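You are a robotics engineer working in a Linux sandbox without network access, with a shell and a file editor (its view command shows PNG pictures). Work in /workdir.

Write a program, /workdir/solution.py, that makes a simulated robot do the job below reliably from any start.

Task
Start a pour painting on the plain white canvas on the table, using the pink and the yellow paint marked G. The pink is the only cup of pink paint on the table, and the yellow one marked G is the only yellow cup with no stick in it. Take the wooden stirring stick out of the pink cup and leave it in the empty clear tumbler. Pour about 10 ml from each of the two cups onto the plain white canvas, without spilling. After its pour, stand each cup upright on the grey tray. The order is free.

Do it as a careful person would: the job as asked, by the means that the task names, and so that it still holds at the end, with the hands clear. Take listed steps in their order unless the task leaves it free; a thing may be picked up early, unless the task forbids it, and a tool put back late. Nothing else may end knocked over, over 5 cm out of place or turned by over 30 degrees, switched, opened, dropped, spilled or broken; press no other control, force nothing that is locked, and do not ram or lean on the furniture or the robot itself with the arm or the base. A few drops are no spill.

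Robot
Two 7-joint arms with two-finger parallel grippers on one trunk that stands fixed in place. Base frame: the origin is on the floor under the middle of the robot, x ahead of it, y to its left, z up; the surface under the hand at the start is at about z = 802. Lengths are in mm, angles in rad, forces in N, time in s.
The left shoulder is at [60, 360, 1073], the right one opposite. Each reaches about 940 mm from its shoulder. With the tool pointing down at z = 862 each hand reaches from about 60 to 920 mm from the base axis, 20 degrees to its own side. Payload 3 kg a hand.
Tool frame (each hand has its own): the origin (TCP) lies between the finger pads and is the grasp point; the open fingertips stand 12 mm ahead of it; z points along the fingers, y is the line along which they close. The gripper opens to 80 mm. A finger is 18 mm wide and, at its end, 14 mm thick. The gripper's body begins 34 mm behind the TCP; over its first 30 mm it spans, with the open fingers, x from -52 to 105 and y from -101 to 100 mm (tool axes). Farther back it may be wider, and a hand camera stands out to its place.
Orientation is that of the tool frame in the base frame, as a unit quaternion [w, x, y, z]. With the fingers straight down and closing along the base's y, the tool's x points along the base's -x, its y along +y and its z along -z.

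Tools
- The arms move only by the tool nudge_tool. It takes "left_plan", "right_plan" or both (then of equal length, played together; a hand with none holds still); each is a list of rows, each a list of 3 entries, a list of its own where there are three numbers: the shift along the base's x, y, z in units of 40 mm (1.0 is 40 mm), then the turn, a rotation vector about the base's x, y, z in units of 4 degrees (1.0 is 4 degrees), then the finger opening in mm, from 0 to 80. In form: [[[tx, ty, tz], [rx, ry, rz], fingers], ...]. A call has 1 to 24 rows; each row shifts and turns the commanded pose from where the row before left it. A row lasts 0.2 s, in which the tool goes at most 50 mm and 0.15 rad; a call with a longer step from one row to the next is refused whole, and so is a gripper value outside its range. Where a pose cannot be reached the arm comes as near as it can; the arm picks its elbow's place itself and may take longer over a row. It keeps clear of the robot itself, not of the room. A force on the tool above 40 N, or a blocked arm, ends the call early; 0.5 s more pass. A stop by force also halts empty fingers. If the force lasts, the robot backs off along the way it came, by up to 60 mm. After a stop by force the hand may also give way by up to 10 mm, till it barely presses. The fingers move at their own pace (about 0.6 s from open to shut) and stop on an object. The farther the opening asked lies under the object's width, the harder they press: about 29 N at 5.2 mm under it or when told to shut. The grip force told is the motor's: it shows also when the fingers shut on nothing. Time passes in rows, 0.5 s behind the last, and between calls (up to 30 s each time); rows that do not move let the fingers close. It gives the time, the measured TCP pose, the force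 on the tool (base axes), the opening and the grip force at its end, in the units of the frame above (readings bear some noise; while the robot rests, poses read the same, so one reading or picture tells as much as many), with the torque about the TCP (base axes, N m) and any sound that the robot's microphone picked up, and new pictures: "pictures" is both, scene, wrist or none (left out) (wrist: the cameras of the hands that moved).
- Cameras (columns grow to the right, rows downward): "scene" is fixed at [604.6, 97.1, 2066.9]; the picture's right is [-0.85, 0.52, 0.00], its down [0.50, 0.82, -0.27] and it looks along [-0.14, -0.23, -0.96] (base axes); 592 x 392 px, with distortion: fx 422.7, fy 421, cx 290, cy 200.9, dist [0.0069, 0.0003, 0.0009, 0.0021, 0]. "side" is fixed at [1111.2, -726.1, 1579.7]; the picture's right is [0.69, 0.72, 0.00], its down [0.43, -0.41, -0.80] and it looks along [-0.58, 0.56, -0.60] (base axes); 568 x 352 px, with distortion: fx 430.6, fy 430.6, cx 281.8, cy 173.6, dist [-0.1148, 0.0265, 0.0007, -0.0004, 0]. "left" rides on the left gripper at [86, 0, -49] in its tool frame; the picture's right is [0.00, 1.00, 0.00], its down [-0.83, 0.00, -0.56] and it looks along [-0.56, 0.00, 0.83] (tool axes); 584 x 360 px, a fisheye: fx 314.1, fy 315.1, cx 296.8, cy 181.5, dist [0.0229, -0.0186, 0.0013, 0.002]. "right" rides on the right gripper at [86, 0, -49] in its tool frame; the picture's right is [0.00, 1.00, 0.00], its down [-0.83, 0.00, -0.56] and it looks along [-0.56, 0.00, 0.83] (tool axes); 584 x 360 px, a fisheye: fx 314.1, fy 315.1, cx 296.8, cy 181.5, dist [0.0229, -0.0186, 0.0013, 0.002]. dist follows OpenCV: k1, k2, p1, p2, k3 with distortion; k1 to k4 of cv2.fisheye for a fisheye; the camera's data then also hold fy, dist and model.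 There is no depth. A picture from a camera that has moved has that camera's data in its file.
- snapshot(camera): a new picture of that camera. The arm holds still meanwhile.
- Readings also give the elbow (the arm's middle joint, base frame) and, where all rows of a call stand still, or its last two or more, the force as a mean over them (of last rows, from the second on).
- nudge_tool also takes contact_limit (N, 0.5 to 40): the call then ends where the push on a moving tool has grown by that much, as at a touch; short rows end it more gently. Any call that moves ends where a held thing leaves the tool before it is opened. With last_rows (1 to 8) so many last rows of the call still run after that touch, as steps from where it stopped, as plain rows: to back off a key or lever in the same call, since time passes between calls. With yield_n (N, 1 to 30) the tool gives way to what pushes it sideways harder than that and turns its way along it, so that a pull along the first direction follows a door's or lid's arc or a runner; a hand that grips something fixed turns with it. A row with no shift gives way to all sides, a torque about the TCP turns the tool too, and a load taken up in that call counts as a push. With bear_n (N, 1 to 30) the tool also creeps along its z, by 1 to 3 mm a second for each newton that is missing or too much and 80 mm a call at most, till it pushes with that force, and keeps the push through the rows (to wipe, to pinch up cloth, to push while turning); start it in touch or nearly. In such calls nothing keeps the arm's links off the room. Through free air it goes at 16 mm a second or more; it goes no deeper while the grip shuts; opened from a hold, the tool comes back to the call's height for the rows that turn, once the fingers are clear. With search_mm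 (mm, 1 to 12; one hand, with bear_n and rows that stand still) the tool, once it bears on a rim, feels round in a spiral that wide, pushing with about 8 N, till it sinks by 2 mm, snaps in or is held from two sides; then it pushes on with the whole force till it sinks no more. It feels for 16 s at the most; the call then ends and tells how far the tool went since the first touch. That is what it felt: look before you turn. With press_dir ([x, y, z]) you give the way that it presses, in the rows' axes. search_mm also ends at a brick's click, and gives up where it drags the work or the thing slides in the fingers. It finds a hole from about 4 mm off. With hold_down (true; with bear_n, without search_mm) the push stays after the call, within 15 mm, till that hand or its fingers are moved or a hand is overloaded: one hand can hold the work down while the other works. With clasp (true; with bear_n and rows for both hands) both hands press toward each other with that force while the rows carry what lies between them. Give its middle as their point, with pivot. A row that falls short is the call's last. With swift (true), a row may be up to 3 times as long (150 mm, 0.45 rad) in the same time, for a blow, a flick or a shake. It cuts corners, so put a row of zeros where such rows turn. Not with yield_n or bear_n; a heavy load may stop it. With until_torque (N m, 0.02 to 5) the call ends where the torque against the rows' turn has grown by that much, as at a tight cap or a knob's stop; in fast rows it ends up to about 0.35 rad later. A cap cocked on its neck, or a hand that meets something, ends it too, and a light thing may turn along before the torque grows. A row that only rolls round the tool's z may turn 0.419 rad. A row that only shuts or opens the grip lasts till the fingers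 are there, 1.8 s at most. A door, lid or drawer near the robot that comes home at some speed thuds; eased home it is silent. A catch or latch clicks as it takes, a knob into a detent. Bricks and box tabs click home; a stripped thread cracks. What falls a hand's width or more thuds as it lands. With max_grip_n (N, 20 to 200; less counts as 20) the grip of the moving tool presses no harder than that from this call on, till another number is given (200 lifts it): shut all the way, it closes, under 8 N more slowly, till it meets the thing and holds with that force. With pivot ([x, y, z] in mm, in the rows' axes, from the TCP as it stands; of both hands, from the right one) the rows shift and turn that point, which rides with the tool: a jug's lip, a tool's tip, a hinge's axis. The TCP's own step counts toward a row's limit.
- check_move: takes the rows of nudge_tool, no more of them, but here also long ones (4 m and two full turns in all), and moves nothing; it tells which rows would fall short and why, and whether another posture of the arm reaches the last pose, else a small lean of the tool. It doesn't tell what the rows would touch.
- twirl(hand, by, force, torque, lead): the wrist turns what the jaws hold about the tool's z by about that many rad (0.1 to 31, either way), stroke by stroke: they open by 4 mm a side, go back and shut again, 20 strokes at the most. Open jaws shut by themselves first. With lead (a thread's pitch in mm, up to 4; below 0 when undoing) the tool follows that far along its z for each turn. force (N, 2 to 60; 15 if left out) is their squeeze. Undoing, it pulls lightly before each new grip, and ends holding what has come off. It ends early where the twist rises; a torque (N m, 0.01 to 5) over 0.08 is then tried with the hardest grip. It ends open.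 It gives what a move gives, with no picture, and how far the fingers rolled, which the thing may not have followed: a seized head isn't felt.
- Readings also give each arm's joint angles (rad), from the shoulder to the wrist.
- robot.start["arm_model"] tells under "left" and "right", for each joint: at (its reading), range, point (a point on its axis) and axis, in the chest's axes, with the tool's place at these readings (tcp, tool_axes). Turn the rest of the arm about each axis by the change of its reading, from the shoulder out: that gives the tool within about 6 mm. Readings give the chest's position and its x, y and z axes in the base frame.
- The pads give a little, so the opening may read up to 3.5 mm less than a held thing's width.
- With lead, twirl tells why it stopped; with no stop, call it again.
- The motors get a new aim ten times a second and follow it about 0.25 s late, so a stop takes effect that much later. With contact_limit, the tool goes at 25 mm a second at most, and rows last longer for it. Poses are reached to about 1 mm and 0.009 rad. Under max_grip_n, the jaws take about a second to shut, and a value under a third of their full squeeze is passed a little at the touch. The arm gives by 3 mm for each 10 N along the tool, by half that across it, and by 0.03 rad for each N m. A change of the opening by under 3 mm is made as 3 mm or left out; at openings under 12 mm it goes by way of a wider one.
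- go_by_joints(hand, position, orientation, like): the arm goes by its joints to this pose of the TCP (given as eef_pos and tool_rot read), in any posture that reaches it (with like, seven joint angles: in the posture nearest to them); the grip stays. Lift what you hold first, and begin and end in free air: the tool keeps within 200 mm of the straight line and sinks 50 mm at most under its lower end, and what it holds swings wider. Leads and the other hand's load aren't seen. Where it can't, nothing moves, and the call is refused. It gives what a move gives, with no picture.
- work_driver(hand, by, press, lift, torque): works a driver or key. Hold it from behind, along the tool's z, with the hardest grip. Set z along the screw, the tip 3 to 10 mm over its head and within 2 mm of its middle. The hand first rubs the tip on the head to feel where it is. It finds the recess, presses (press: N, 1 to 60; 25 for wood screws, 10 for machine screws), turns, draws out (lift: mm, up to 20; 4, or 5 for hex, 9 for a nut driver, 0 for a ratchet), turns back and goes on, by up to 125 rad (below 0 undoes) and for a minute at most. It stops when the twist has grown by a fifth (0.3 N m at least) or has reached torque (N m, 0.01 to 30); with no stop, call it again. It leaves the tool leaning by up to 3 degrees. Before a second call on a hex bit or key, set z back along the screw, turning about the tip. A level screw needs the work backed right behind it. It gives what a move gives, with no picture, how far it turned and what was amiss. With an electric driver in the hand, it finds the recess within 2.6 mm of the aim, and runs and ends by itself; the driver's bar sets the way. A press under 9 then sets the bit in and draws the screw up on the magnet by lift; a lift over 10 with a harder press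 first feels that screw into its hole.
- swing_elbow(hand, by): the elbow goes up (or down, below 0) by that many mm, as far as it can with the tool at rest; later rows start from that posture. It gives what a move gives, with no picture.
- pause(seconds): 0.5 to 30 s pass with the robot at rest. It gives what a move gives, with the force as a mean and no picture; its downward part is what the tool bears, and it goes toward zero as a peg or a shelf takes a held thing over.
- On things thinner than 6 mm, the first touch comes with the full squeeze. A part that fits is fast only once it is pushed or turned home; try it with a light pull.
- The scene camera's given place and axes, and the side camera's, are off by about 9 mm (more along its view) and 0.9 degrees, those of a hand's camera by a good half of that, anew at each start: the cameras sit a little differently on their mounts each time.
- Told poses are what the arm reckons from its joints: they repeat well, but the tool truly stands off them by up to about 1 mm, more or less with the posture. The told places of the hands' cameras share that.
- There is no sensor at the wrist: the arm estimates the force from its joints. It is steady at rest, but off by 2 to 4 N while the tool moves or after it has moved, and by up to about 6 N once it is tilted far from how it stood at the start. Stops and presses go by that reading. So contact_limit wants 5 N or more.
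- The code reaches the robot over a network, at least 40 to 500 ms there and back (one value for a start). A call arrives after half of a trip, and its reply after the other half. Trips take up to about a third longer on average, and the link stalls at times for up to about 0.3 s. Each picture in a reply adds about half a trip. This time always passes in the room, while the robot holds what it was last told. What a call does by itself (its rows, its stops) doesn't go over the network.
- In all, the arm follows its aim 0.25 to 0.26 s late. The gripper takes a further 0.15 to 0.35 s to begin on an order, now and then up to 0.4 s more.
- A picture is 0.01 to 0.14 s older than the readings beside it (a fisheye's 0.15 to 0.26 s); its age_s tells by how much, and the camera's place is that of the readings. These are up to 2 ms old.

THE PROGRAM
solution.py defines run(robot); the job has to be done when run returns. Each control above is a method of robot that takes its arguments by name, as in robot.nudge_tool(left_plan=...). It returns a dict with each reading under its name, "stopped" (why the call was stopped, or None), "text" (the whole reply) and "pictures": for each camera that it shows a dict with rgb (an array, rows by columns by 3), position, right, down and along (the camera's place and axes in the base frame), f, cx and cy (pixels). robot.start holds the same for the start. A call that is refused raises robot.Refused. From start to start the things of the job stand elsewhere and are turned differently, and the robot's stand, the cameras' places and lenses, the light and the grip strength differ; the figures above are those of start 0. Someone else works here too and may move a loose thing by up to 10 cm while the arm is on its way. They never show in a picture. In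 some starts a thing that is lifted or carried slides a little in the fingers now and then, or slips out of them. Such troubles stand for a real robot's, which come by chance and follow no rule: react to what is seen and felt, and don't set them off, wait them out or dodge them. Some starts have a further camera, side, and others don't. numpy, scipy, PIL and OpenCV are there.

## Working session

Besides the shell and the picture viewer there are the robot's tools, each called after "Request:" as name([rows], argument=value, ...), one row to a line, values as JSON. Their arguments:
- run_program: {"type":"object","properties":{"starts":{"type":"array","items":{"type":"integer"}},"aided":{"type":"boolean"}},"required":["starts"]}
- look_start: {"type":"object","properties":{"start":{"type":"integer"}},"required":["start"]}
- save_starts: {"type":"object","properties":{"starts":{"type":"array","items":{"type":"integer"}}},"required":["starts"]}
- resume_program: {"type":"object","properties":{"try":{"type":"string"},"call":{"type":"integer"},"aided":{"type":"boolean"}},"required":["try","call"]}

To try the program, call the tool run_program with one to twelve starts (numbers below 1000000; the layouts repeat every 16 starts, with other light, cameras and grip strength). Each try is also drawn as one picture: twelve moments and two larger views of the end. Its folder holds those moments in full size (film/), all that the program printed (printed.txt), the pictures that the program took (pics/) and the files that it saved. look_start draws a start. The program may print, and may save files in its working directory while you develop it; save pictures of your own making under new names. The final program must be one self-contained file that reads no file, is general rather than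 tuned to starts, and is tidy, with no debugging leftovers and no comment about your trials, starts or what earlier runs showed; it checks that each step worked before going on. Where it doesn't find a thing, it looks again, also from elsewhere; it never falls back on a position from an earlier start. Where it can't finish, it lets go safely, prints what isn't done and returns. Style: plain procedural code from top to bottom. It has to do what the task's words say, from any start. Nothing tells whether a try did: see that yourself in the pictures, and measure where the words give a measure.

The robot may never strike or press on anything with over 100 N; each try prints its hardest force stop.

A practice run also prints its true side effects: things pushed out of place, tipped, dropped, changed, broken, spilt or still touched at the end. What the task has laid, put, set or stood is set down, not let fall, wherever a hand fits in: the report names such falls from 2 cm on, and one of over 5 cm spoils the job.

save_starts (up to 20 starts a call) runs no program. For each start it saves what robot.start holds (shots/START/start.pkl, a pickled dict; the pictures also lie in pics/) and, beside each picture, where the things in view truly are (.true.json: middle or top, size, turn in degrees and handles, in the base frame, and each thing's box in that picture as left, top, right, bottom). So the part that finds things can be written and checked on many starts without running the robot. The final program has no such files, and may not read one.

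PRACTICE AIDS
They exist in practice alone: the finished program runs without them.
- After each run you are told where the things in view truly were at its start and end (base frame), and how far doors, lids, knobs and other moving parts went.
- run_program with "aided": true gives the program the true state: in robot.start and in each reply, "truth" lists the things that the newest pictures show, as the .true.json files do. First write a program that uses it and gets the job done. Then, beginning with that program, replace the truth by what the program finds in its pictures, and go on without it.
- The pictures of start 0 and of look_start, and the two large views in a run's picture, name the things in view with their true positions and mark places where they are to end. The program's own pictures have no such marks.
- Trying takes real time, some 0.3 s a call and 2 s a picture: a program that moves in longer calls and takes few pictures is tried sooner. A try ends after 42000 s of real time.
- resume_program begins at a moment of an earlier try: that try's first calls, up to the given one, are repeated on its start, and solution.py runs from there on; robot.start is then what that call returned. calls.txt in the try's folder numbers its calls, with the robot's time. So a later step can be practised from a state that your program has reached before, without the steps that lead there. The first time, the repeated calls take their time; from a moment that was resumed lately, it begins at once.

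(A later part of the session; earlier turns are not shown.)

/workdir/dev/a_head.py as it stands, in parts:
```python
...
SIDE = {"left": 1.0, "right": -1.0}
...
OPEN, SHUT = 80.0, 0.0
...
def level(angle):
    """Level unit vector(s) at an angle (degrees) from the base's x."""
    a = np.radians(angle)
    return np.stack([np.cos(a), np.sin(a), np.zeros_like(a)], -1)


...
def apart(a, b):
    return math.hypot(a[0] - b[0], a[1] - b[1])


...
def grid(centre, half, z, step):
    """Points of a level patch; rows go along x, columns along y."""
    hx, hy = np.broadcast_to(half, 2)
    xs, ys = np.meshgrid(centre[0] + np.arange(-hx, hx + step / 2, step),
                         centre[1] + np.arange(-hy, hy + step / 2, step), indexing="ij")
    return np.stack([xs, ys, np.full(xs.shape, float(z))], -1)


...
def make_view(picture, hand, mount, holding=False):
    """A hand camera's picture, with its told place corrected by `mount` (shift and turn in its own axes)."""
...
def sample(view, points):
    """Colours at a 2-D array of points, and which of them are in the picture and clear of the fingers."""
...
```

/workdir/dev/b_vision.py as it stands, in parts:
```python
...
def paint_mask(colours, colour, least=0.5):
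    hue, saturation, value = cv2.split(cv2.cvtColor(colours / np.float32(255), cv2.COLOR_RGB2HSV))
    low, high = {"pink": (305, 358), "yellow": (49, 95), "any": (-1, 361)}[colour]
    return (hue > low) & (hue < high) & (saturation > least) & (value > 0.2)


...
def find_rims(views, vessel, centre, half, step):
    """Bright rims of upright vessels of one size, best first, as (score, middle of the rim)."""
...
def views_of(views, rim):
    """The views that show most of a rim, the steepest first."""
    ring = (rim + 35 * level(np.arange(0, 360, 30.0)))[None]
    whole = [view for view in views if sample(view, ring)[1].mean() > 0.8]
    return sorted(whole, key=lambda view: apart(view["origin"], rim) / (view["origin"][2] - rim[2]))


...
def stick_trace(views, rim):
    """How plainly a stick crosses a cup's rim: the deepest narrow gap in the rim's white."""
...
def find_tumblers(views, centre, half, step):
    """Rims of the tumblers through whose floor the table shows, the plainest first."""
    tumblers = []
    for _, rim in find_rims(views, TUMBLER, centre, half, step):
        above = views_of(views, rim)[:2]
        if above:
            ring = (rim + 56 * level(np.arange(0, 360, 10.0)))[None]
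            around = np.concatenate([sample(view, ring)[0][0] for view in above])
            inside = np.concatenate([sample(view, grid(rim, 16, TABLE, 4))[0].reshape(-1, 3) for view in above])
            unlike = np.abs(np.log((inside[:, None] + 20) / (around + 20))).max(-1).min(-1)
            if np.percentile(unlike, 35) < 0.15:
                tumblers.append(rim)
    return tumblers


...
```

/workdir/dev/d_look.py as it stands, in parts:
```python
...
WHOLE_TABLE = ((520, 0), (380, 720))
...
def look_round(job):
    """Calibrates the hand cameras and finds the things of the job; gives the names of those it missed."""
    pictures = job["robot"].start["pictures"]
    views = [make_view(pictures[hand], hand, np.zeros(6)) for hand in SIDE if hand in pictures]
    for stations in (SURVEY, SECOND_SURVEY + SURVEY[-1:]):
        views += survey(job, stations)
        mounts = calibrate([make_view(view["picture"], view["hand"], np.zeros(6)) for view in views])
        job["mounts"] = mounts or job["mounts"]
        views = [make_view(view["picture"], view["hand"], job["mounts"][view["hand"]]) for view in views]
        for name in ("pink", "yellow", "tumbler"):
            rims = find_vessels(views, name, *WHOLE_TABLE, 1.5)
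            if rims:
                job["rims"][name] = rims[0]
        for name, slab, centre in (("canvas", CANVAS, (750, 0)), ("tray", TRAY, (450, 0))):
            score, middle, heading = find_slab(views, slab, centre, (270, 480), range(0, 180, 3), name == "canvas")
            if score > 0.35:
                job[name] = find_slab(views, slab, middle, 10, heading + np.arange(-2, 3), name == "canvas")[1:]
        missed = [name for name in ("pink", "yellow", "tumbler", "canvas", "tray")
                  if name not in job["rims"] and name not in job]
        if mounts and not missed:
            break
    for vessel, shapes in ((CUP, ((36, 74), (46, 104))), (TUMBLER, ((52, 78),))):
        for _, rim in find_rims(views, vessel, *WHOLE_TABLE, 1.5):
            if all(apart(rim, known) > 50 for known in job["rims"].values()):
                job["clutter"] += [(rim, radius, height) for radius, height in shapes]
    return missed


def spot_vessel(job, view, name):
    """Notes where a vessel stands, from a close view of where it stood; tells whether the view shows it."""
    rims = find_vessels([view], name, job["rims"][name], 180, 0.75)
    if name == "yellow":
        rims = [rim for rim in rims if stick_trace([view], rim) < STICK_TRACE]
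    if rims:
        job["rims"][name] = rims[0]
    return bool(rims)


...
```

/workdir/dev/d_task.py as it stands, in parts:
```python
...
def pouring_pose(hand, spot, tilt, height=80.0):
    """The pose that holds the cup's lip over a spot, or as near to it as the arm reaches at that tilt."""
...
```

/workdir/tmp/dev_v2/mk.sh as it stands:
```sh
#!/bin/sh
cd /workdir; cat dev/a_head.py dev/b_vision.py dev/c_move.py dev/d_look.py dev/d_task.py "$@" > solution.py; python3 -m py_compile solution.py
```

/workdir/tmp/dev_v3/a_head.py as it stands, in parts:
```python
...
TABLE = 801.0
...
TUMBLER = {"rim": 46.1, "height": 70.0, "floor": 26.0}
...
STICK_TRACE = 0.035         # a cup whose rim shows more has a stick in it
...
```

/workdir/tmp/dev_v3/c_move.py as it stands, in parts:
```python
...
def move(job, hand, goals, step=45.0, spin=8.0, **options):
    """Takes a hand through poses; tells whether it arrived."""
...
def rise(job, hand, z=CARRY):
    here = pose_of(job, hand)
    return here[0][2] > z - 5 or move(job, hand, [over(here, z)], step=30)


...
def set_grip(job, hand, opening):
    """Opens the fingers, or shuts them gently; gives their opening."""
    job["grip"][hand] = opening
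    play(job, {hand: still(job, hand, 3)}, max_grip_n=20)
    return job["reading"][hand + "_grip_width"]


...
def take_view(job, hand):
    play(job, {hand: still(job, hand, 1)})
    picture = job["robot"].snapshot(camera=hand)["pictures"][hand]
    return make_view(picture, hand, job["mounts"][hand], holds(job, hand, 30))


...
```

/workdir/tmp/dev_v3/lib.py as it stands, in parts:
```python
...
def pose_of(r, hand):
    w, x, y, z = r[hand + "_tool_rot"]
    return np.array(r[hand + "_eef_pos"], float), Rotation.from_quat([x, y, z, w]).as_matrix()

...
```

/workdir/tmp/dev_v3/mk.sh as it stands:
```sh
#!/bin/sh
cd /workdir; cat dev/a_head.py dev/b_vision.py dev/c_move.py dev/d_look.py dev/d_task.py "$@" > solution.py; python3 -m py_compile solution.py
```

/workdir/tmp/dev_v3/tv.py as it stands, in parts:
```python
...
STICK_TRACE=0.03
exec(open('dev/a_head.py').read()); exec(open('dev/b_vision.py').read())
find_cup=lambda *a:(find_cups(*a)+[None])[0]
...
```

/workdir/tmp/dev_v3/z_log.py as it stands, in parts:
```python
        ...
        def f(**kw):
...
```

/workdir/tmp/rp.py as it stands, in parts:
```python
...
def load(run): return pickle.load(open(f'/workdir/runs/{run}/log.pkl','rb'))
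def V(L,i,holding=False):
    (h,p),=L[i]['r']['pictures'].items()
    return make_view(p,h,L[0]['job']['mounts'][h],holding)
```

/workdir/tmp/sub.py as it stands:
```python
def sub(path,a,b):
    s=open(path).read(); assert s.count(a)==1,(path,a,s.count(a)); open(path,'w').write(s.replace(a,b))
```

```bash
cd /workdir && cat dev/d_task.py; cat dev/z_log.py
```

```text
# ---------------------------------------------------------------- taking and leaving

def close_on(job, hand, least, most):
    """Shuts the fingers; keeps them shut if what they meet has the right width."""
    job["taken"][hand] = pose_of(job, hand)
    opening = job["grip"][hand]
    if least < set_grip(job, hand, SHUT) < most:
        return True
    set_grip(job, hand, opening)
    return False


def set_down(job, hand, goal, beyond):
    """Lowers the held thing to a pose, or beyond it till it touches, and lets go; tells whether it did."""
    if not move(job, hand, [over(goal, goal[0][2] + 22)], step=20):
        return False
    for _ in range(3):
        move(job, hand, [over(goal, goal[0][2] - beyond)], step=2, contact_limit=6)
        print("down at", pose_of(job, hand)[0] - goal[0], job["reading"][hand + "_wrist_force"])
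        if pose_of(job, hand)[0][2] < goal[0][2] + 4:
            break
    set_grip(job, hand, OPEN if holds(job, hand, 30) else 30.0)
    move(job, hand, [over(goal, goal[0][2] + 60)], step=12)
    return True


def put_back(job, hand):
    """Returns what a hand still holds to where it was taken from."""
    if holds(job, hand):
        goal = job["taken"][hand]
        if rise(job, hand) and move(job, hand, [over(goal, CARRY)], step=25, spin=6):
            set_down(job, hand, goal, 2)


# ---------------------------------------------------------------- the stick

def take_leaning_stick(job, hand):
    """One try at taking the stick out of the pink cup; gives its slant in the fingers, or None."""
    def grasp_from(view):
        score, tip, down = find_leaning_stick(view, job["rims"]["pink"], CUP)
        print("stick", round(score, 2), tip, down)
        job["stick in cup"] = stick_trace([view], job["rims"]["pink"]) > STICK_TRACE
        return (tip + STICK_HOLD * down, tool_axes(angle_of(-down), 0)), down

    view = look_at(job, hand, "pink")
    if view is None:
        return None
    aim, _ = grasp_from(view)
    if not (job["stick in cup"] and move(job, hand, [over(aim, CARRY), over(aim, aim[0][2] + 50)])):
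        return None
    view = take_view(job, hand)
    if not spot_vessel(job, view, "pink"):
        return None
    grasp, down = grasp_from(view)
    if not job["stick in cup"] or apart(aim[0], grasp[0]) > 12:
        return None
    job["grip"][hand] = 36.0
    if (move(job, hand, [over(grasp, grasp[0][2] + 30)]) and move(job, hand, [grasp], step=5, contact_limit=8)
            and close_on(job, hand, 1, 14)):
        return math.degrees(math.acos(-down[2]))
    return None


def take_lying_stick(job, hand):
    """One try at picking the stick up from the table; gives its slant in the fingers, or None."""
    pink, tumbler = job["rims"]["pink"], job["rims"]["tumbler"]
    for aim in ((job["taken"].get(hand, [pink])[0] + tumbler) / 2, tumbler, pink):
        move(job, hand, [looking_down(hand, aim, 400)])
        score, tip, down = find_lying_stick(take_view(job, hand), aim, 280)
        if score > 0.3:
            break
    else:
        return None
    aim = tip + STICK_LENGTH / 2 * down
    move(job, hand, [looking_down(hand, aim, 240)])
    score, tip, down = find_lying_stick(take_view(job, hand), aim, 160)
    print("lying", score, tip, down)
    if score < 0.3:
        return None
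    hold = (tip + STICK_HOLD * down) * [1, 1, 0]
    grasp = choose(job, hand, [(hold + (TABLE + 13) * UP, tool_axes(angle_of(way * down), way * swing))
                               for way, swing in ((1, 0), (1, 15), (-1, 15))], None)
    if grasp is None or clearance(job, grasp, None) < 0:
        return None
    job["grip"][hand] = 30.0
    if not (rise_to_turn(job, hand) and move(job, hand, [over(grasp, CARRY), over(grasp, TABLE + 110)])
            and move(job, hand, [over(grasp, grasp[0][2] + 10)], step=5, contact_limit=8)):
        return None
    move(job, hand, [over(grasp, grasp[0][2] - 5)], step=1, contact_limit=6)
    along = grasp[1].T @ down
    return math.degrees(math.atan2(along[0], along[2])) if close_on(job, hand, 1, 14) else None


def standing_pose(job, heading, swing, slant):
    """The pose that has the held stick's foot on the tumbler's floor, or as near as the hand gets over the rim."""
    rim = job["rims"]["tumbler"]
    stick = (STICK_LENGTH - STICK_HOLD) * tool_axes(heading, swing - slant)[:, 2]
    place = rim * [1, 1, 0] + (TABLE + 5) * UP + 17 * unit(stick * [1, 1, 0]) - stick
    return over((place, tool_axes(heading, swing)), max(place[2], rim[2] + 20))


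def leave_stick(job, hand, slant):
    """One try at standing the held stick in the tumbler."""
    rim = job["rims"]["tumbler"]
    swings = {float(np.clip(slant - lean, -42, 36)) for lean in (26, 15, 4)}
    ways = [(bearing(hand, rim) + heading, swing) for heading in range(-90, 200, 15) for swing in sorted(swings)]
    poses = [standing_pose(job, *way, slant) for way in ways]
    goal = choose(job, hand, poses, "tumbler")
    if goal is None or not move(job, hand, [over(goal, CARRY)], step=30) or not holds(job, hand):
        return
    view = take_view(job, hand)
    print("slant", slant, held_slant(view, pose_of(job, hand)), pose_numbers(hand, goal))
    way = next(way for way, pose in zip(ways, poses) if pose is goal)
    goal = standing_pose(job, *way, held_slant(view, pose_of(job, hand)) or slant)
    if (tumbler_stays(job, view) and move(job, hand, [over(goal, CARRY - 15)])
            and move(job, hand, [over(goal, goal[0][2] + 22)], step=15) and holds(job, hand)
            and tumbler_stays(job, take_view(job, hand))):
        set_down(job, hand, goal, 0)
    elif holds(job, hand):
        look_at(job, hand, "tumbler")


def move_stick(job, hand):
    """Gets the stick into the tumbler; tells whether it is seen there."""
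    for tries_left in range(4, -1, -1):
        view = look_at(job, hand, "tumbler")
        if view is None or holds(job, hand):
            break
        if holds_stick(view, job["rims"]["tumbler"]):
            job["stick in cup"] = False
            return True
        slant = take_leaning_stick(job, hand) if tries_left else None
        if tries_left and not job["stick in cup"]:
            slant = take_lying_stick(job, hand)
        for _ in range(3):
            if slant is not None and rise(job, hand) and holds(job, hand):
                leave_stick(job, hand, slant)
        put_back(job, hand)
    return False


# ---------------------------------------------------------------- the cups

def upright_poses(hand, foot):
    """The ways to hold a cup that stands on a point."""
    return [(foot + GRASP_HEIGHT * UP, tool_axes(bearing(hand, foot) + heading, GRASP_SWING))
            for heading in range(-105, 196, 15)]


def take_cup(job, hand, colour):
    """One try at picking a cup up."""
    if look_at(job, hand, colour) is None:
        return False
    rim = job["rims"][colour]
    grasp = choose(job, hand, upright_poses(hand, rim - CUP["height"] * UP), colour)
    if grasp is None or not move(job, hand, [over(grasp, CARRY - 20), over(grasp, rim[2] + 45)]):
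        return False
    if not spot_vessel(job, take_view(job, hand), colour) or apart(rim, job["rims"][colour]) > 10:
        return False
    grasp = job["rims"][colour] + (GRASP_HEIGHT - CUP["height"]) * UP, grasp[1]
    print("grasp", pose_numbers(hand, grasp), round(clearance(job, grasp, colour)))
    if (move(job, hand, [over(grasp, rim[2] + 22)]) and move(job, hand, [grasp], step=5, contact_limit=8)
            and paint_share([take_view(job, hand)], rim, colour) > 0.5 and close_on(job, hand, 42, 66)):
        take_view(job, hand)
        move(job, hand, [over(grasp, CARRY)], step=20)
    return holds(job, hand, 30)


def pouring_pose(hand, spot, tilt, height=80.0):
    """The pose that holds the cup's lip over a spot, or as near to it as the arm reaches at that tilt."""
    heading = bearing(hand, spot)
    axes = tool_axes(heading, GRASP_SWING + tilt)
    lip = axes @ tool_axes(0, GRASP_SWING).T @ [-CUP["rim"], 0, CUP["height"] - GRASP_HEIGHT - 5]
    camera_edge = axes @ [105, 0, -34]
    place = spot - lip * [1, 1, 0] + max(height, 21 - camera_edge[2]) * UP
    wrist = wrist_of(hand, (place, axes))
    too_far = math.hypot(wrist[0], wrist[1]) - math.sqrt(WRIST_FARTHEST ** 2 - wrist[2] ** 2)
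    return place - max(too_far, 0.0) * level(heading), axes


def pouring_spot(job, colour):
    """Each colour has its own side of the canvas; the one with the longer way lies nearer to the robot."""
    middle, heading = job["canvas"]
    along = level(heading) * (1 if level(heading)[0] > 0 else -1)
    return middle + along * (-66 if colour == job["farther"] else -15) + np.cross(UP, along) * job["side"][colour] * 43


def dip(job, hand, spot, tilt, seconds):
    """Tips the cup for a while and back in one call, so that no delay can lengthen the flow."""
    there = rows_to(job, hand, [pouring_pose(hand, spot, tilt)], spin=7.5, ramp=1)
    back = [[[-n for n in shift], [-n for n in spin], grip] for shift, spin, grip in reversed(there)]
    return play(job, {hand: there + still(job, hand, round(seconds / 0.2)) + back})


def poured(job, hand, spot, colour):
    """The ml of a colour on the canvas, once its puddle has spread. A wider puddle is also a little deeper."""
    job["reading"] = job["robot"].pause(seconds=2.5)
    return PORTION * (puddle_area(take_view(job, hand), spot, colour) / PORTION_AREA) ** 1.25


def pour(job, hand, colour):
    """Pours in small dips, each a little steeper, till the puddle holds a portion."""
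    spot = pouring_spot(job, colour)
    high = CARRY + 15 - spot[2]
    before = pouring_pose(hand, spot - 220 * level(bearing(hand, spot)), 0, high)
    ready = (move(job, hand, [before], step=30, spin=6) and holds(job, hand, 30)
             and move(job, hand, [pouring_pose(hand, spot, 30, high)], step=22, spin=4)
             and spot_slab(job, "canvas", CANVAS))
    spot = pouring_spot(job, colour)
    tilt = 57.0
    while ready and holds(job, hand, 30) and job["poured"][colour] < PORTION - 0.5 and tilt < 93:
        seconds = float(np.clip(1.35 * (PORTION - job["poured"][colour]) - 0.4, 0.4, 2.8))
        ready = (move(job, hand, [pouring_pose(hand, spot, min(tilt - 18, 64))], step=15, spin=4)
                 and dip(job, hand, spot, tilt, seconds))
        job["poured"][colour] = poured(job, hand, spot, colour)
        print(colour, round(tilt, 1), round(seconds, 1), round(job["poured"][colour], 2))
        tilt += 3.0 if job["poured"][colour] < 0.01 else 1.5
    if holds(job, hand, 30) and apart(pose_of(job, hand)[0], spot) < 150:
        move(job, hand, [pouring_pose(hand, spot, 30, high), before], step=22, spin=5)


def tray_spot(job, colour):
    middle, heading = job["tray"]
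    across = max((level(heading + 90 * quarter) for quarter in range(4)), key=lambda way: way[1])
    return middle * [1, 1, 0] + 80 * job["side"][colour] * across + 30 * np.cross(across, UP) + (TABLE + TRAY_FLOOR) * UP


def stand_cup(job, hand, colour):
    """One try at standing the held cup on the tray."""
    foot = tray_spot(job, colour)
    goal = choose(job, hand, upright_poses(hand, foot), colour)
    if (goal is not None and rise(job, hand) and move(job, hand, [over(goal, CARRY)], step=30, spin=6)
            and move(job, hand, [over(goal, goal[0][2] + 85)], step=20) and spot_slab(job, "tray", TRAY)
            and apart(foot, tray_spot(job, colour)) < 10 and holds(job, hand, 30) and set_down(job, hand, goal, 8)):
        job["rims"][colour] = foot * [1, 1, 0] + (TABLE + CUP["height"]) * UP


def on_tray(job, hand, colour):
    """Looks whether a cup stands upright on the tray."""
    middle, heading = job["tray"]
    if look_at(job, hand, colour) is None:
        return False
    offset = (job["rims"][colour] - middle) @ turn([0, 0, heading])
    return bool(np.all(np.abs(offset[:2]) < np.array(TRAY["size"]) / 2 - 40))


def use_cup(job, hand, colour):
    """Takes a cup, pours from it and stands it on the tray; tells whether it is seen there."""
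    for _ in range(4):
        if holds(job, hand) or not take_cup(job, hand, colour):
            continue
        if job["poured"][colour] < PORTION - 1.5:
            pour(job, hand, colour)
        for _ in range(3):
            if holds(job, hand, 30):
                stand_cup(job, hand, colour)
        put_back(job, hand)
        if not holds(job, hand) and on_tray(job, hand, colour) and job["poured"][colour] > PORTION - 1.5:
            return True
    return not holds(job, hand) and on_tray(job, hand, colour)


# ---------------------------------------------------------------- the job

def work(job):
    missed = look_round(job)
    if missed:
        print("Not found:", ", ".join(missed))
        return
    rims = job["rims"]
    hands = {colour: "left" if rims[colour][1] > 0 else "right" for colour in COLOURS}
    job["side"] = dict(zip(sorted(COLOURS, key=lambda colour: rims[colour][1]), (-1, 1)))
    job["farther"] = max(COLOURS, key=lambda colour: apart(job["canvas"][0], shoulder(hands[colour])))
    stick_hand, idle_hand = sorted(SIDE, key=lambda hand: apart(rims["pink"] + rims["tumbler"], 2 * shoulder(hand)))

    park(job, idle_hand)
    job["placed"]["stick"] = move_stick(job, stick_hand)
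    for colour in COLOURS:
        if stick_hand != hands[colour]:
            park(job, stick_hand)
        if colour != "pink" or not job["stick in cup"]:
            job["placed"][colour] = use_cup(job, hands[colour], colour)
        park(job, hands[colour])
    if not job["placed"]["stick"] and not job["stick in cup"]:
        # A fallen stick is easier to get at once the cup is out of the way.
        job["placed"]["stick"] = move_stick(job, stick_hand)


def run(robot):
    job = {"robot": robot, "reading": robot.start, "grip": dict.fromkeys(SIDE, OPEN), "taken": {},
           "mounts": dict.fromkeys(SIDE, np.zeros(6)), "rims": {}, "clutter": [],
           "stick in cup": True, "poured": dict.fromkeys(COLOURS, 0.0), "placed": {}}
    try:
        work(job)
    except robot.Refused as refusal:
        print("The robot refused a call:", refusal)
    for hand in SIDE:
        put_back(job, hand)
        park(job, hand)

    if not job["placed"].get("stick"):
        print("Not done: the stick is not in the tumbler.")
    for colour in COLOURS:
        if abs(job["poured"][colour] - PORTION) > 2:
            print(f"Not done: {job['poured'][colour]:.0f} ml of {colour} are on the canvas, not {PORTION:.0f}.")
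        if not job["placed"].get(colour):
            print(f"Not done: the {colour} cup does not stand on the tray.")


# ---- development wrapper
import pickle, sys, types
_run = run
def run(robot):
    np.set_printoptions(precision=1, suppress=True, linewidth=200)
    LOG = [dict(call='start', where='', args={}, r=robot.start)]
    JOB = {}
    def wrap(name):
        def f(**kw):
            fr, names = sys._getframe(1), []
            while fr and len(names) < 12:
                if 'job' in fr.f_locals: JOB['job'] = fr.f_locals['job']
                names.append(fr.f_code.co_name)
                if fr.f_code.co_name == 'run': break
                fr = fr.f_back
            where = '<'.join(n for n in names if n not in ('play', 'run') and n[0] != '<')
            r = getattr(robot, name)(**kw)
            LOG.append(dict(call=name, where=where, args=kw, r=r, mounts=JOB.get('job', {}).get('mounts'), rims=dict(JOB.get('job', {}).get('rims', {}))))
            return r
        return f
    proxy = types.SimpleNamespace(start=robot.start, Refused=robot.Refused, **{n: wrap(n) for n in ('nudge_tool', 'snapshot', 'check_move', 'pause', 'go_by_joints', 'swing_elbow')})
    import io, contextlib
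    buf = io.StringIO()
    try:
        with contextlib.redirect_stdout(buf):
            _run(proxy)
            if 'epilogue' in globals(): epilogue(JOB['job'])
    finally:
        open('out.txt', 'w').write(buf.getvalue())
        LOG[0]['job'] = {k: v for k, v in JOB.get('job', {}).items() if k not in ('robot', 'reading')}
        pickle.dump(LOG, open('log.pkl', 'wb'))
```

```bash
cd /workdir && ls tmp runs && cat tmp/rp.py tmp/t4.py tmp/sub.py tmp/xc.py dev/res.py tmp/sum.sh
```

```text
runs:
002_start0
003_start0
004_start0
004_start10
004_start13
004_start2
005_start0
006_start0
007_start0
008_start0
009_start0
009_start3
010_start0
011_start0
012_start0
013_start0
013_start2
013_start3
013_start9
014_start17
014_start20
014_start21
014_start22
014_start23
014_start24
014_start25
014_start26
014_start27
014_start28
014_start29
014_start30

tmp:
b_generic.py
cal0.npy
cal10.npy
cal13.npy
cal2.npy
dev_v1
dev_v2
dev_v3
ds.pkl
ds.py
geo.py
left0.png
left1.png
lg.py
m.png
ml.py
mont.py
pud.py
pud2.py
reach.py
right0.png
right1.png
rp.py
scene0.png
scene1.png
side0.png
side1.png
slip.py
sub.py
sum.sh
summ.py
t1.py
t2.py
t3.py
t4.py
tum.py
x1.py
xc.py
z_res.py
import pickle,sys,numpy as np
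np.set_printoptions(precision=2, suppress=True, linewidth=200)
src=''.join(open(f'/workdir/dev/{n}.py').read() for n in('a_head','b_vision','c_move','d_look','d_task'))
exec(src)
def load(run): return pickle.load(open(f'/workdir/runs/{run}/log.pkl','rb'))
def V(L,i,holding=False):
    (h,p),=L[i]['r']['pictures'].items()
    return make_view(p,h,L[0]['job']['mounts'][h],holding)
exec(open('/workdir/tmp/rp.py').read())
D=pickle.load(open('tmp/ds.pkl','rb'))
d=D[0]; sv=[make_view(v[3],v[2],d['mounts'][v[2]]) for v in d['views'][2:10]]
print('best view angle'); print('     ',' '.join(f'{y:3d}' for y in range(0,751,50)))
for x in range(150,801,50):
    row=[]
    for y in range(0,751,50):
        c=np.array([x,y,870.5]); vs=views_of(sv,c)
        row.append(f"{math.degrees(math.atan2(apart(vs[0]['origin'],c),vs[0]['origin'][2]-c[2])):3.0f}" if vs else '  -')
    print(x,' ',' '.join(row))
for d in D:
    sv=[make_view(v[3],v[2],d['mounts'][v[2]]) for v in d['views'][:10]]
    out=[]
    for n,t in (('pink',d['cups']['pink']),('yellow',d['cups']['G']),('tumbler',d['tumbler'])):
        r=find_vessels(sv,n,*WHOLE_TABLE,1.5); out.append((n,[round(apart(x,t)) for x in r]))
    print(d['run'],out)
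def sub(path,a,b):
    s=open(path).read(); assert s.count(a)==1,(path,a,s.count(a)); open(path,'w').write(s.replace(a,b))
def dump(job,hand,spot,colour):
    high=CARRY-spot[2]+15
    move(job, hand, [pouring_pose(hand, spot, 35, high)], step=15, spin=3)
    s2=np.array([860.,job['canvas'][0][1]+200. if hand=='left' else -330,TABLE]) if hand=='left' else np.array([520.,-330,TABLE])
    move(job, hand, [pouring_pose(hand, s2, 35, 215)], step=22, spin=3)
    move(job, hand, [pouring_pose(hand, s2, 60, 210), pouring_pose(hand, s2, 108, 210)], step=15, spin=3)
    job['reading']=job['robot'].pause(seconds=30)
    take_view(job,hand)
def dip(job,hand,spot,tilt,hold,rest=55,spin=6):
    rows=rows_to(job,hand,[pouring_pose(hand,spot,tilt)],spin=spin,ramp=1)
    back=[[[-x for x in a],[-x for x in b],g] for a,b,g in rows[::-1]]
    play(job,{hand:rows+still(job,hand,hold)+back})
def areas(job,hand,spot,colour,waits):
    out=[]
    for w in waits:
        job['reading']=job['robot'].pause(seconds=w)
        out.append(round(puddle_area(make_view(job['robot'].snapshot(camera=hand)['pictures'][hand],hand,job['mounts'][hand],True),spot,colour)))
    return out
import pickle,sys,subprocess,base64
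run,call,exp=sys.argv[1],int(sys.argv[2]),sys.argv[3]
L=pickle.load(open(f'/workdir/runs/{run}/log.pkl','rb'))
job=dict(L[0]['job']); job['rims']=L[call]['rims']
grip={'left':80.0,'right':80.0}
for e in L[:call+1]:
    if e['call']=='nudge_tool':
        for h in grip:
            if h+'_plan' in e['args']: grip[h]=e['args'][h+'_plan'][-1][2]
job['grip']=grip
open('/workdir/tmp/z_res.py','w').write(f'''
import pickle,base64
{open(exp).read()}
def run(robot):
    job=pickle.loads(base64.b64decode({base64.b64encode(pickle.dumps(job))!r}))
    job.update(robot=robot,reading=robot.start)
    if 'clock' not in robot.start: job['reading']=robot.pause(seconds=0.5)
    exp(job)
''')
subprocess.run(['sh','/workdir/dev/mk.sh','tmp/z_res.py','dev/z_log.py'])
#!/bin/bash
for d in /workdir/runs/$1*; do echo "== $(basename $d)"; grep -v " 0.0$" $d/out.txt | cut -c1-150 | tr '\n' ';' | sed 's/;\(pink\|yellow\)/|/g; s/  */ /g'; echo; tail -5 $d/printed.txt; done
```

View /workdir/start0/pics/000_scene.png

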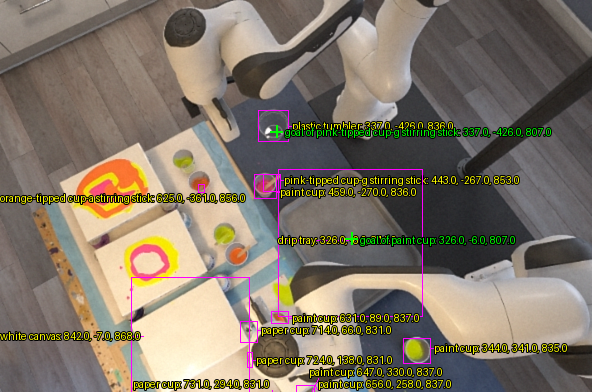

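```bash
cd /workdir && cat > tmp/t5.py <<'E'
exec(open('/workdir/tmp/rp.py').read())
D=pickle.load(open('tmp/ds.pkl','rb'))
for d in D:
    sv=[make_view(v[3],v[2],d['mounts'][v[2]]) for v in d['views'][:10]]
    out=[]
    for s,rim in find_rims(sv,TUMBLER,*WHOLE_TABLE,1.5):
        above=views_of(sv,rim)[:2]
        if not above: continue
        ring = (rim + 56 * level(np.arange(0, 360, 10.0)))[None]
        around = np.concatenate([sample(view, ring)[0][0] for view in above])
        inside = np.concatenate([sample(view, grid(rim, 16, TABLE, 4))[0].reshape(-1, 3) for view in above])
        unlike = np.abs(np.log((inside[:, None] + 20) / (around + 20))).max(-1).min(-1)
        out.append((round(s,2),round(apart(rim,d['tumbler'])),round(float(np.percentile(unlike,35)),2),round(float(paint_mask(inside[None],'any',0.65).mean()),2),rim[:2].round()))
    print(d['run'],'G',np.round(d['cups']['G'][:2]),'pink',np.round(d['cups']['pink'][:2]),out)
E
python3 tmp/t5.py
```

```text
013_start0 G [346. 342.] pink [ 458. -270.] [(0.78, 0, 0.02, 0.0, array([ 338., -426.]))]
013_start2 G [540. 452.] pink [ 456. -220.] [(0.74, 0, 0.02, 0.0, array([ 437., -366.])), (0.28, 844, 0.06, 0.08, array([629., 456.]))]
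013_start3 G [308. 206.] pink [ 508. -320.] [(0.73, 0, 0.02, 0.0, array([ 404., -405.]))]
013_start9 G [419. 333.] pink [ 456. -171.] [(0.79, 0, 0.05, 0.0, array([ 248., -254.])), (0.27, 849, 0.06, 0.04, array([629., 506.]))]
014_start17 G [378. 282.] pink [ 458. -272.] [(0.81, 0, 0.02, 0.0, array([ 320., -519.]))]
014_start20 G [504. 286.] pink [ 508. -320.] [(0.78, 0, 0.02, 0.0, array([ 352., -537.]))]
014_start21 G [505. 471.] pink [ 506. -272.] [(0.71, 0, 0.02, 0.0, array([ 388., -492.])), (0.23, 976, 0.33, 0.65, array([774., 404.]))]
014_start22 G [431. 261.] pink [ 458. -270.] [(0.74, 0, 0.02, 0.0, array([ 389., -452.]))]
014_start23 G [422. 312.] pink [ 458. -321.] [(0.79, 0, 0.04, 0.0, array([ 428., -508.]))]
014_start24 G [428. 406.] pink [ 508. -222.] [(0.73, 0, 0.02, 0.0, array([ 326., -390.])), (0.26, 916, 0.04, 0.26, array([680., 454.]))]
014_start25 G [420. 332.] pink [ 456. -171.] [(0.77, 0, 0.02, 0.0, array([ 250., -254.])), (0.35, 849, 0.11, 0.0, array([632., 504.]))]
014_start26 G [245. 266.] pink [ 458. -272.] [(0.76, 0, 0.02, 0.0, array([ 320., -516.]))]
014_start27 G [286. 352.] pink [ 506. -222.] [(0.81, 0, 0.03, 0.0, array([ 430., -423.])), (0.23, 914, 0.06, 0.31, array([678., 456.]))]
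014_start28 G [306. 213.] pink [ 458. -321.] [(0.82, 0, 0.02, 0.0, array([ 317., -458.]))]
014_start29 G [354. 398.] pink [ 456. -272.] [(0.78, 0, 0.02, 0.0, array([ 242., -278.])), (0.23, 787, 0.49, 0.75, array([630., 406.]))]
014_start30 G [322. 460.] pink [ 456. -220.] [(0.74, 0, 0.02, 0.0, array([ 456., -387.])), (0.32, 861, 0.07, 0.31, array([630., 456.]))]
```

```bash
cd /workdir && cat > tmp/t6.py <<'E'
exec(open('/workdir/tmp/rp.py').read())
import glob,os
for r in sorted(glob.glob('runs/014*')):
    L=load(os.path.basename(r)); out=[]
    for i,e in enumerate(L):
        if e['call']=='snapshot' and 'from_above' in e['where'] and 'move_stick' in e['where'] and 'take_leaning' not in e['where']:
            v=V(L,i); f=find_rims([v],TUMBLER,e['rims']['tumbler'],180,0.75)
            out.append((i,[round(s,2) for s,_ in f[:3]]))
    print(r,out, L[-1]['r'].get('clock'), len(L))
E
python3 tmp/t6.py; grep -h still runs/014*/out.txt | tr '\n' ' '
```

```text
runs/014_start17 [(16, [0.89]), (46, [0.87])] 417.1 230
runs/014_start20 [(16, [0.89]), (45, [0.87])] 445.1 229
runs/014_start21 [(16, [0.89]), (45, [0.86])] 309.2 187
runs/014_start22 [(16, [0.87]), (45, [0.84])] 410.4 229
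runs/014_start23 [(16, [0.9]), (45, [0.88])] 473.0 229
runs/014_start24 [(16, [0.9]), (46, [0.89])] 471.4 230
runs/014_start25 [(16, [0.9]), (45, [0.9])] 396.4 229
runs/014_start26 [(16, [0.86]), (46, [0.86])] 410.7 225
runs/014_start27 [(16, [0.91]), (45, [0.88])] 424.6 224
runs/014_start28 [(16, [0.91]), (46, [0.88])] 409.3 230
runs/014_start29 [(16, [0.9]), (46, [0.88])] 455.4 230
runs/014_start30 [(16, [0.82]), (44, [0.8])] 427.0 228
still [(0.66, 0.4)] still [(0.74, 0.6)] still [(0.6, 0.7)] still [(0.67, 1.3)] still [(0.65, 1.3)] still [(0.7, 2.4)] still [(0.73, 0.7)] still [(0.78, 0.7)] still [(0.59, 1.3)] still [(0.59, 2.0)] still [(0.62, 0.6)] still [(0.72, 0.7)] still [(0.58, 0.6)] still [(0.67, 0.6)] still [(0.56, 1.3)] still [(0.7, 1.3)] still [(0.62, 0.4)] still [(0.62, 0.6)] still [(0.58, 0.6)] still [(0.7, 0.6)] still [(0.5, 0.6)] still [(0.66, 0.6)] still [(0.6, 0.6)] still [(0.62, 0.6)] 
```

```bash
cd /workdir && cp -r dev tmp/dev_v3b && cat > tmp/e.py <<'E'
exec(open('tmp/sub.py').read())
sub('dev/b_vision.py','''    for _, rim in find_rims(views, TUMBLER, centre, half, step):
        above = views_of(views, rim)[:2]
        if above:
''','''    for score, rim in find_rims(views, TUMBLER, centre, half, step):
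        above = views_of(views, rim)[:2]
        if above and score > 0.45:
''')
sub('dev/d_look.py','''    if name == "yellow":
        rims = [rim for rim in rims if stick_trace([view], rim) < STICK_TRACE]
''','')
E
python3 tmp/e.py; python3 tmp/t4.py; ls shots | head -40; python3 - <<'E'
import json,glob
for s in range(16):
    names={}
    for f in glob.glob(f'/workdir/shots/{s}/pics/*.true.json'):
        j=json.load(open(f))
        for t in (j if isinstance(j,list) else j.get('things',[])):
            names[(t['name'],tuple(round(x) for x in (t.get('middle') or t.get('top'))))]=1
    print(s,[k for k in names if ('tumbler' in k[0] or 'paint cup' in k[0]) and k[1][0]<570 or 'canvas' in k[0] or 'tray' in k[0]])
E
```

```text
best view angle
        0  50 100 150 200 250 300 350 400 450 500 550 600 650 700 750
150    64  63  54   -   -   -   -   -  52   -   -   -   -   -   -  52
200    47  44  41  38   -   -   -  47  48  49  36  39  42  45  48  51
250    45  42  38  34  31  27  25  25  26  28  32  35  39  43  46  49
300    44  40  36  31  27  22  19  18  20  23  28  32  37  41  45  48
350    43  38  34  29  23  17  13  11  14  19  24  30  35  39  44  47
400    42  38  33  27  21  14   8   4   9  16  22  28  34  39  43  47
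450    41  38  33  27  21  14   8   4   9  16  22  28  34  39  43  47
500    38  33  34  25  18  13  11  11  14  19  24  30  35  39  44  47
550    36  31  25  23  16   8   3  10  16  25   -   -   -  41  45  48
600    34  29  23  16   9   9   6  11   7  25   -   -   -   -  46  49
650    34  29  22  15   8   3  10  10   2  28  33   -   -   -   -  51
700    35  30  24  18  13  11  14  15  12  15  65   -   -   -   -   -
750    37  33  28  23  20  19  20  22  20  22  39  43  68  69   -   -
800    40  36  32  29  26  26  27  29  28  29  41  45  68  69  70  71
013_start0 [('pink', [0]), ('yellow', [0]), ('tumbler', [0])]
013_start2 [('pink', [0]), ('yellow', [2]), ('tumbler', [0])]
013_start3 [('pink', [0]), ('yellow', [0, 808]), ('tumbler', [0])]
013_start9 [('pink', [0]), ('yellow', [0]), ('tumbler', [0])]
014_start17 [('pink', [0]), ('yellow', [0]), ('tumbler', [0])]
014_start20 [('pink', [0]), ('yellow', [0]), ('tumbler', [0])]
014_start21 [('pink', [0]), ('yellow', [2]), ('tumbler', [0])]
014_start22 [('pink', [0]), ('yellow', [0, 752]), ('tumbler', [0])]
014_start23 [('pink', [0]), ('yellow', [0]), ('tumbler', [0])]
014_start24 [('pink', [0]), ('yellow', [0]), ('tumbler', [0])]
014_start25 [('pink', [2]), ('yellow', [0]), ('tumbler', [0])]
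014_start26 [('pink', [0]), ('yellow', [0]), ('tumbler', [0])]
014_start27 [('pink', [2]), ('yellow', [0]), ('tumbler', [0])]
014_start28 [('pink', [0]), ('yellow', [0]), ('tumbler', [0])]
014_start29 [('pink', [0]), ('yellow', [0]), ('tumbler', [0])]
014_start30 [('pink', [0]), ('yellow', [0]), ('tumbler', [0])]
0
1
10
11
12
13
14
15
16
17
18
19
2
3
4
5
6
7
8
9Traceback (most recent call last):
  File "<stdin>", line 7, in <module>
TypeError: 'NoneType' object is not iterable
```

```bash
cd /workdir && ls runs/012_start0 runs/014_start17; cat runs/012_start0/printed.txt | tail -5; grep -ril spil runs/*/*.txt | head; python3 - <<'E'
import json,glob
j=json.load(open(glob.glob('/workdir/shots/15/pics/*scene*.true.json')[0]))
print(json.dumps(j)[:3000])
E
```

```text
runs/012_start0:
calls.txt
film
film.png
log.pkl
out.txt
pics
printed.txt
solution.py

runs/014_start17:
calls.txt
film
film.png
log.pkl
out.txt
pics
printed.txt
solution.py
{"time_s": 0.0, "things": [{"name": "pink-tipped cup-g stirring stick", "centre": [443.0, -267.0, 853.0], "size": [112.0, 9.0, 2.0], "yaw": -12.0, "tilt": 124, "foot_top_z": [805.0, 900.0], "box": [210, 195, 213, 215]}, {"name": "plastic tumbler", "centre": [332.0, -364.0, 836.0], "size": [91.0, 89.0, 73.0], "yaw": -82.0, "tilt": 0, "foot_top_z": [800.0, 873.0], "box": [181, 169, 205, 192]}, {"name": "paint cup", "centre": [459.0, -270.0, 836.0], "size": [62.0, 61.0, 70.0], "yaw": -90.0, "tilt": 3, "foot_top_z": [799.0, 873.0], "box": [201, 202, 219, 221]}, {"name": "white canvas", "centre": [842.0, -7.0, 868.0], "size": [203.0, 254.0, 17.0], "yaw": -91.0, "tilt": 0, "foot_top_z": [859.0, 876.0], "box": [226, 280, 298, 368]}, {"name": "drip tray", "centre": [340.0, -10.0, 811.0], "size": [380.0, 300.0, 22.0], "yaw": -90.0, "tilt": 0, "foot_top_z":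 [800.0, 822.0], "box": [230, 159, 326, 230]}, {"name": "paint cup", "centre": [462.0, 357.0, 835.0], "size": [62.0, 61.0, 70.0], "yaw": -80.0, "tilt": 0, "foot_top_z": [800.0, 870.0], "box": [362, 217, 381, 235]}, {"name": "yellow-tipped cup-a stirring stick", "centre": [635.0, -448.0, 856.0], "size": [112.0, 9.0, 2.0], "yaw": -114.0, "tilt": 119, "foot_top_z": [806.0, 905.0]}, {"name": "orange-tipped cup-a stirring stick", "centre": [625.0, -361.0, 856.0], "size": [112.0, 9.0, 2.0], "yaw": -108.0, "tilt": 119, "foot_top_z": [806.0, 905.0]}, {"name": "paint cup", "centre": [628.0, -463.0, 837.0], "size": [62.0, 61.0, 70.0], "yaw": -90.0, "tilt": 0, "foot_top_z": [802.0, 872.0], "box": [140, 239, 161, 257]}, {"name": "paint cup", "centre": [620.0, -377.0, 837.0], "size": [62.0, 61.0, 70.0], "yaw": -90.0, "tilt": 0, "foot_top_z": [802.0, 872.0], "box": [164, 239, 184, 257]}, {"name": "paper cup", "centre": [732.0, -378.0, 831.0], "size": [56.0, 53.0, 57.0], "yaw": -80.0, "tilt": 0, "foot_top_z": [802.0, 859.0], "box": [163, 273, 176, 289]}, {"name": "orange-tipped cup-g stirring stick", "centre": [634.0, 73.0, 856.0], "size": [112.0, 9.0, 2.0], "yaw": 99.0, "tilt": 119, "foot_top_z": [806.0, 905.0], "box": [284, 260, 298, 266]}, {"name": "paper cup", "centre": [725.0, -313.0, 831.0], "size": [56.0, 53.0, 57.0], "yaw": -90.0, "tilt": 0, "foot_top_z": [802.0, 859.0], "box": [181, 273, 195, 277]}, {"name": "yellow-tipped cup-l stirring stick", "centre": [644.0, -192.0, 854.0], "size": [112.0, 9.0, 2.0], "yaw": -147.0, "tilt": 122, "foot_top_z": [806.0, 903.0], "box": [220, 255, 223, 265]}, {"name": "paper cup", "centre": [744.0, -551.0, 831.0], "size": [56.0, 53.0, 57.0], "yaw": -90.0, "tilt": 0, "foot_top_z": [802.0, 859.0]}, {"name": "paint cup", "centre": [631.0, 89.0, 837.0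], "size": [62.0, 61.0, 70.0], "yaw": -90.0, "tilt": 0, "foot_top_z": [802.0, 872.0], "box": [289, 253, 307, 271]}]}
```

```bash
cd /workdir && grep -n "0.45" dev/b_vision.py; grep -n "^SURVEY\|^SECOND" dev/d_look.py; sed -n '/^def spot_vessel/,/^def tumbler_stays/p' dev/d_look.py; sed -n '/^def exp/,/^def run/p' runs/012_start0/solution.py | head -40
```

```text
100:        if above and score > 0.45:
4:SURVEY = [((700, 200, 1160), -30, -8), ((640, 330, 1100), -85, -15), ((600, 330, 1120), 50, -30), ((470, 340, 1160), 0, -34)]
5:SECOND_SURVEY = [((640, 420, 1170), 25, -15), ((620, 170, 1180), 0, -20), ((420, 520, 1150), 30, -34), ((430, 220, 1150), -20, -40)]
def spot_vessel(job, view, name):
    """Notes where a vessel stands, from a close view of where it stood; tells whether the view shows it."""
    rims = find_vessels([view], name, job["rims"][name], 180, 0.75)
    if rims:
        job["rims"][name] = rims[0]
    return bool(rims)


def tumbler_stays(job, view):
def exp(job):
    hand,colour='left','yellow'
    spot=pouring_spot(job,hand)
    for tilt in (74,74,74,74,75,75):
        move(job,hand,[pouring_pose(hand,spot,tilt-18)])
        dip(job,hand,spot,tilt,12)
        a=areas(job,hand,spot,colour,(0.5,0.5,1,2))
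        print(tilt,a)
    print(areas(job,hand,spot,colour,(5,)))
    dump(job,hand,spot,colour)

def run(robot):
```

```bash
cd /workdir && cat > tmp/e.py <<'E'
exec(open('tmp/sub.py').read())
sub('dev/d_look.py','''SURVEY = [((700, 200, 1160), -30, -8), ((640, 330, 1100), -85, -15), ((600, 330, 1120), 50, -30), ((470, 340, 1160), 0, -34)]
SECOND_SURVEY = [((640, 420, 1170), 25, -15), ((620, 170, 1180), 0, -20), ((420, 520, 1150), 30, -34), ((430, 220, 1150), -20, -40)]
''','''# Places to look from, as (place, heading, swing) of the left hand.
SURVEY = [((700, 200, 1160), -30, -8), ((640, 330, 1100), -85, -15), ((600, 330, 1120), 50, -30),
          ((580, 520, 1150), 10, -30), ((470, 340, 1160), 0, -34)]
SECOND_SURVEY = [((640, 420, 1170), 25, -15), ((620, 170, 1180), 0, -20), ((420, 520, 1150), 30, -34),
                 ((430, 220, 1150), -20, -40), ((470, 340, 1160), 0, -34)]
''')
s=open('dev/d_look.py').read().replace('SECOND_SURVEY + SURVEY[-1:]','SECOND_SURVEY'); open('dev/d_look.py','w').write(s)
E
python3 tmp/e.py
cat > tmp/zA.py <<'E'


# ---- experiment
MODE = "A"
def dump(job, hand):
    s2 = np.array([535., 330 * SIDE[hand], TABLE])
    rise(job, hand)
    print('dump', move(job, hand, [pouring_pose(hand, s2, 0, 215), pouring_pose(hand, s2, 35, 215)], step=25, spin=5),
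          move(job, hand, [pouring_pose(hand, s2, 60, 210), pouring_pose(hand, s2, 108, 210)], step=15, spin=3))
    job['reading'] = job['robot'].pause(seconds=30)
    take_view(job, hand)
    move(job, hand, [pouring_pose(hand, s2, 60, 210), pouring_pose(hand, s2, 0, 215)], step=25, spin=6)
_pour = pour
def pour(job, hand, colour):
    if MODE == "A":
        _pour(job, hand, colour)
    else:
        job['poured'][colour] = 10
    dump(job, hand)
_look_round = look_round
def look_round(job):
    missed = _look_round(job)
    if MODE == "A":
        rng = np.random.default_rng(int(abs(job['rims']['yellow'][0])))
        for n in job['rims']:
            job['rims'][n] = job['rims'][n] + 100 * level(rng.uniform(0, 360))
        for n in ('tray', 'canvas'):
            print('true', n, job[n])
            job[n] = job[n][0] + (90 if n == 'tray' else 50) * level(rng.uniform(0, 360)), job[n][1] + rng.uniform(-20, 20)
    return missed
_leave_stick = leave_stick
def leave_stick(job, hand, slant):
    if MODE == "B" and 'dropped' not in job:
        job['dropped'] = True
        here = pose_of(job, hand)
        mid = (job['rims']['pink'] + job['rims']['tumbler']) / 2
        move(job, hand, [(np.r_[mid[:2] + (here[0] - job['rims']['pink'])[:2] * 0.6, here[0][2]], here[1])])
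        set_grip(job, hand, 20.0); set_grip(job, hand, SHUT)
    _leave_stick(job, hand, slant)
E
sh dev/mk.sh tmp/zA.py dev/z_log.py
```

```text
(no output)
```

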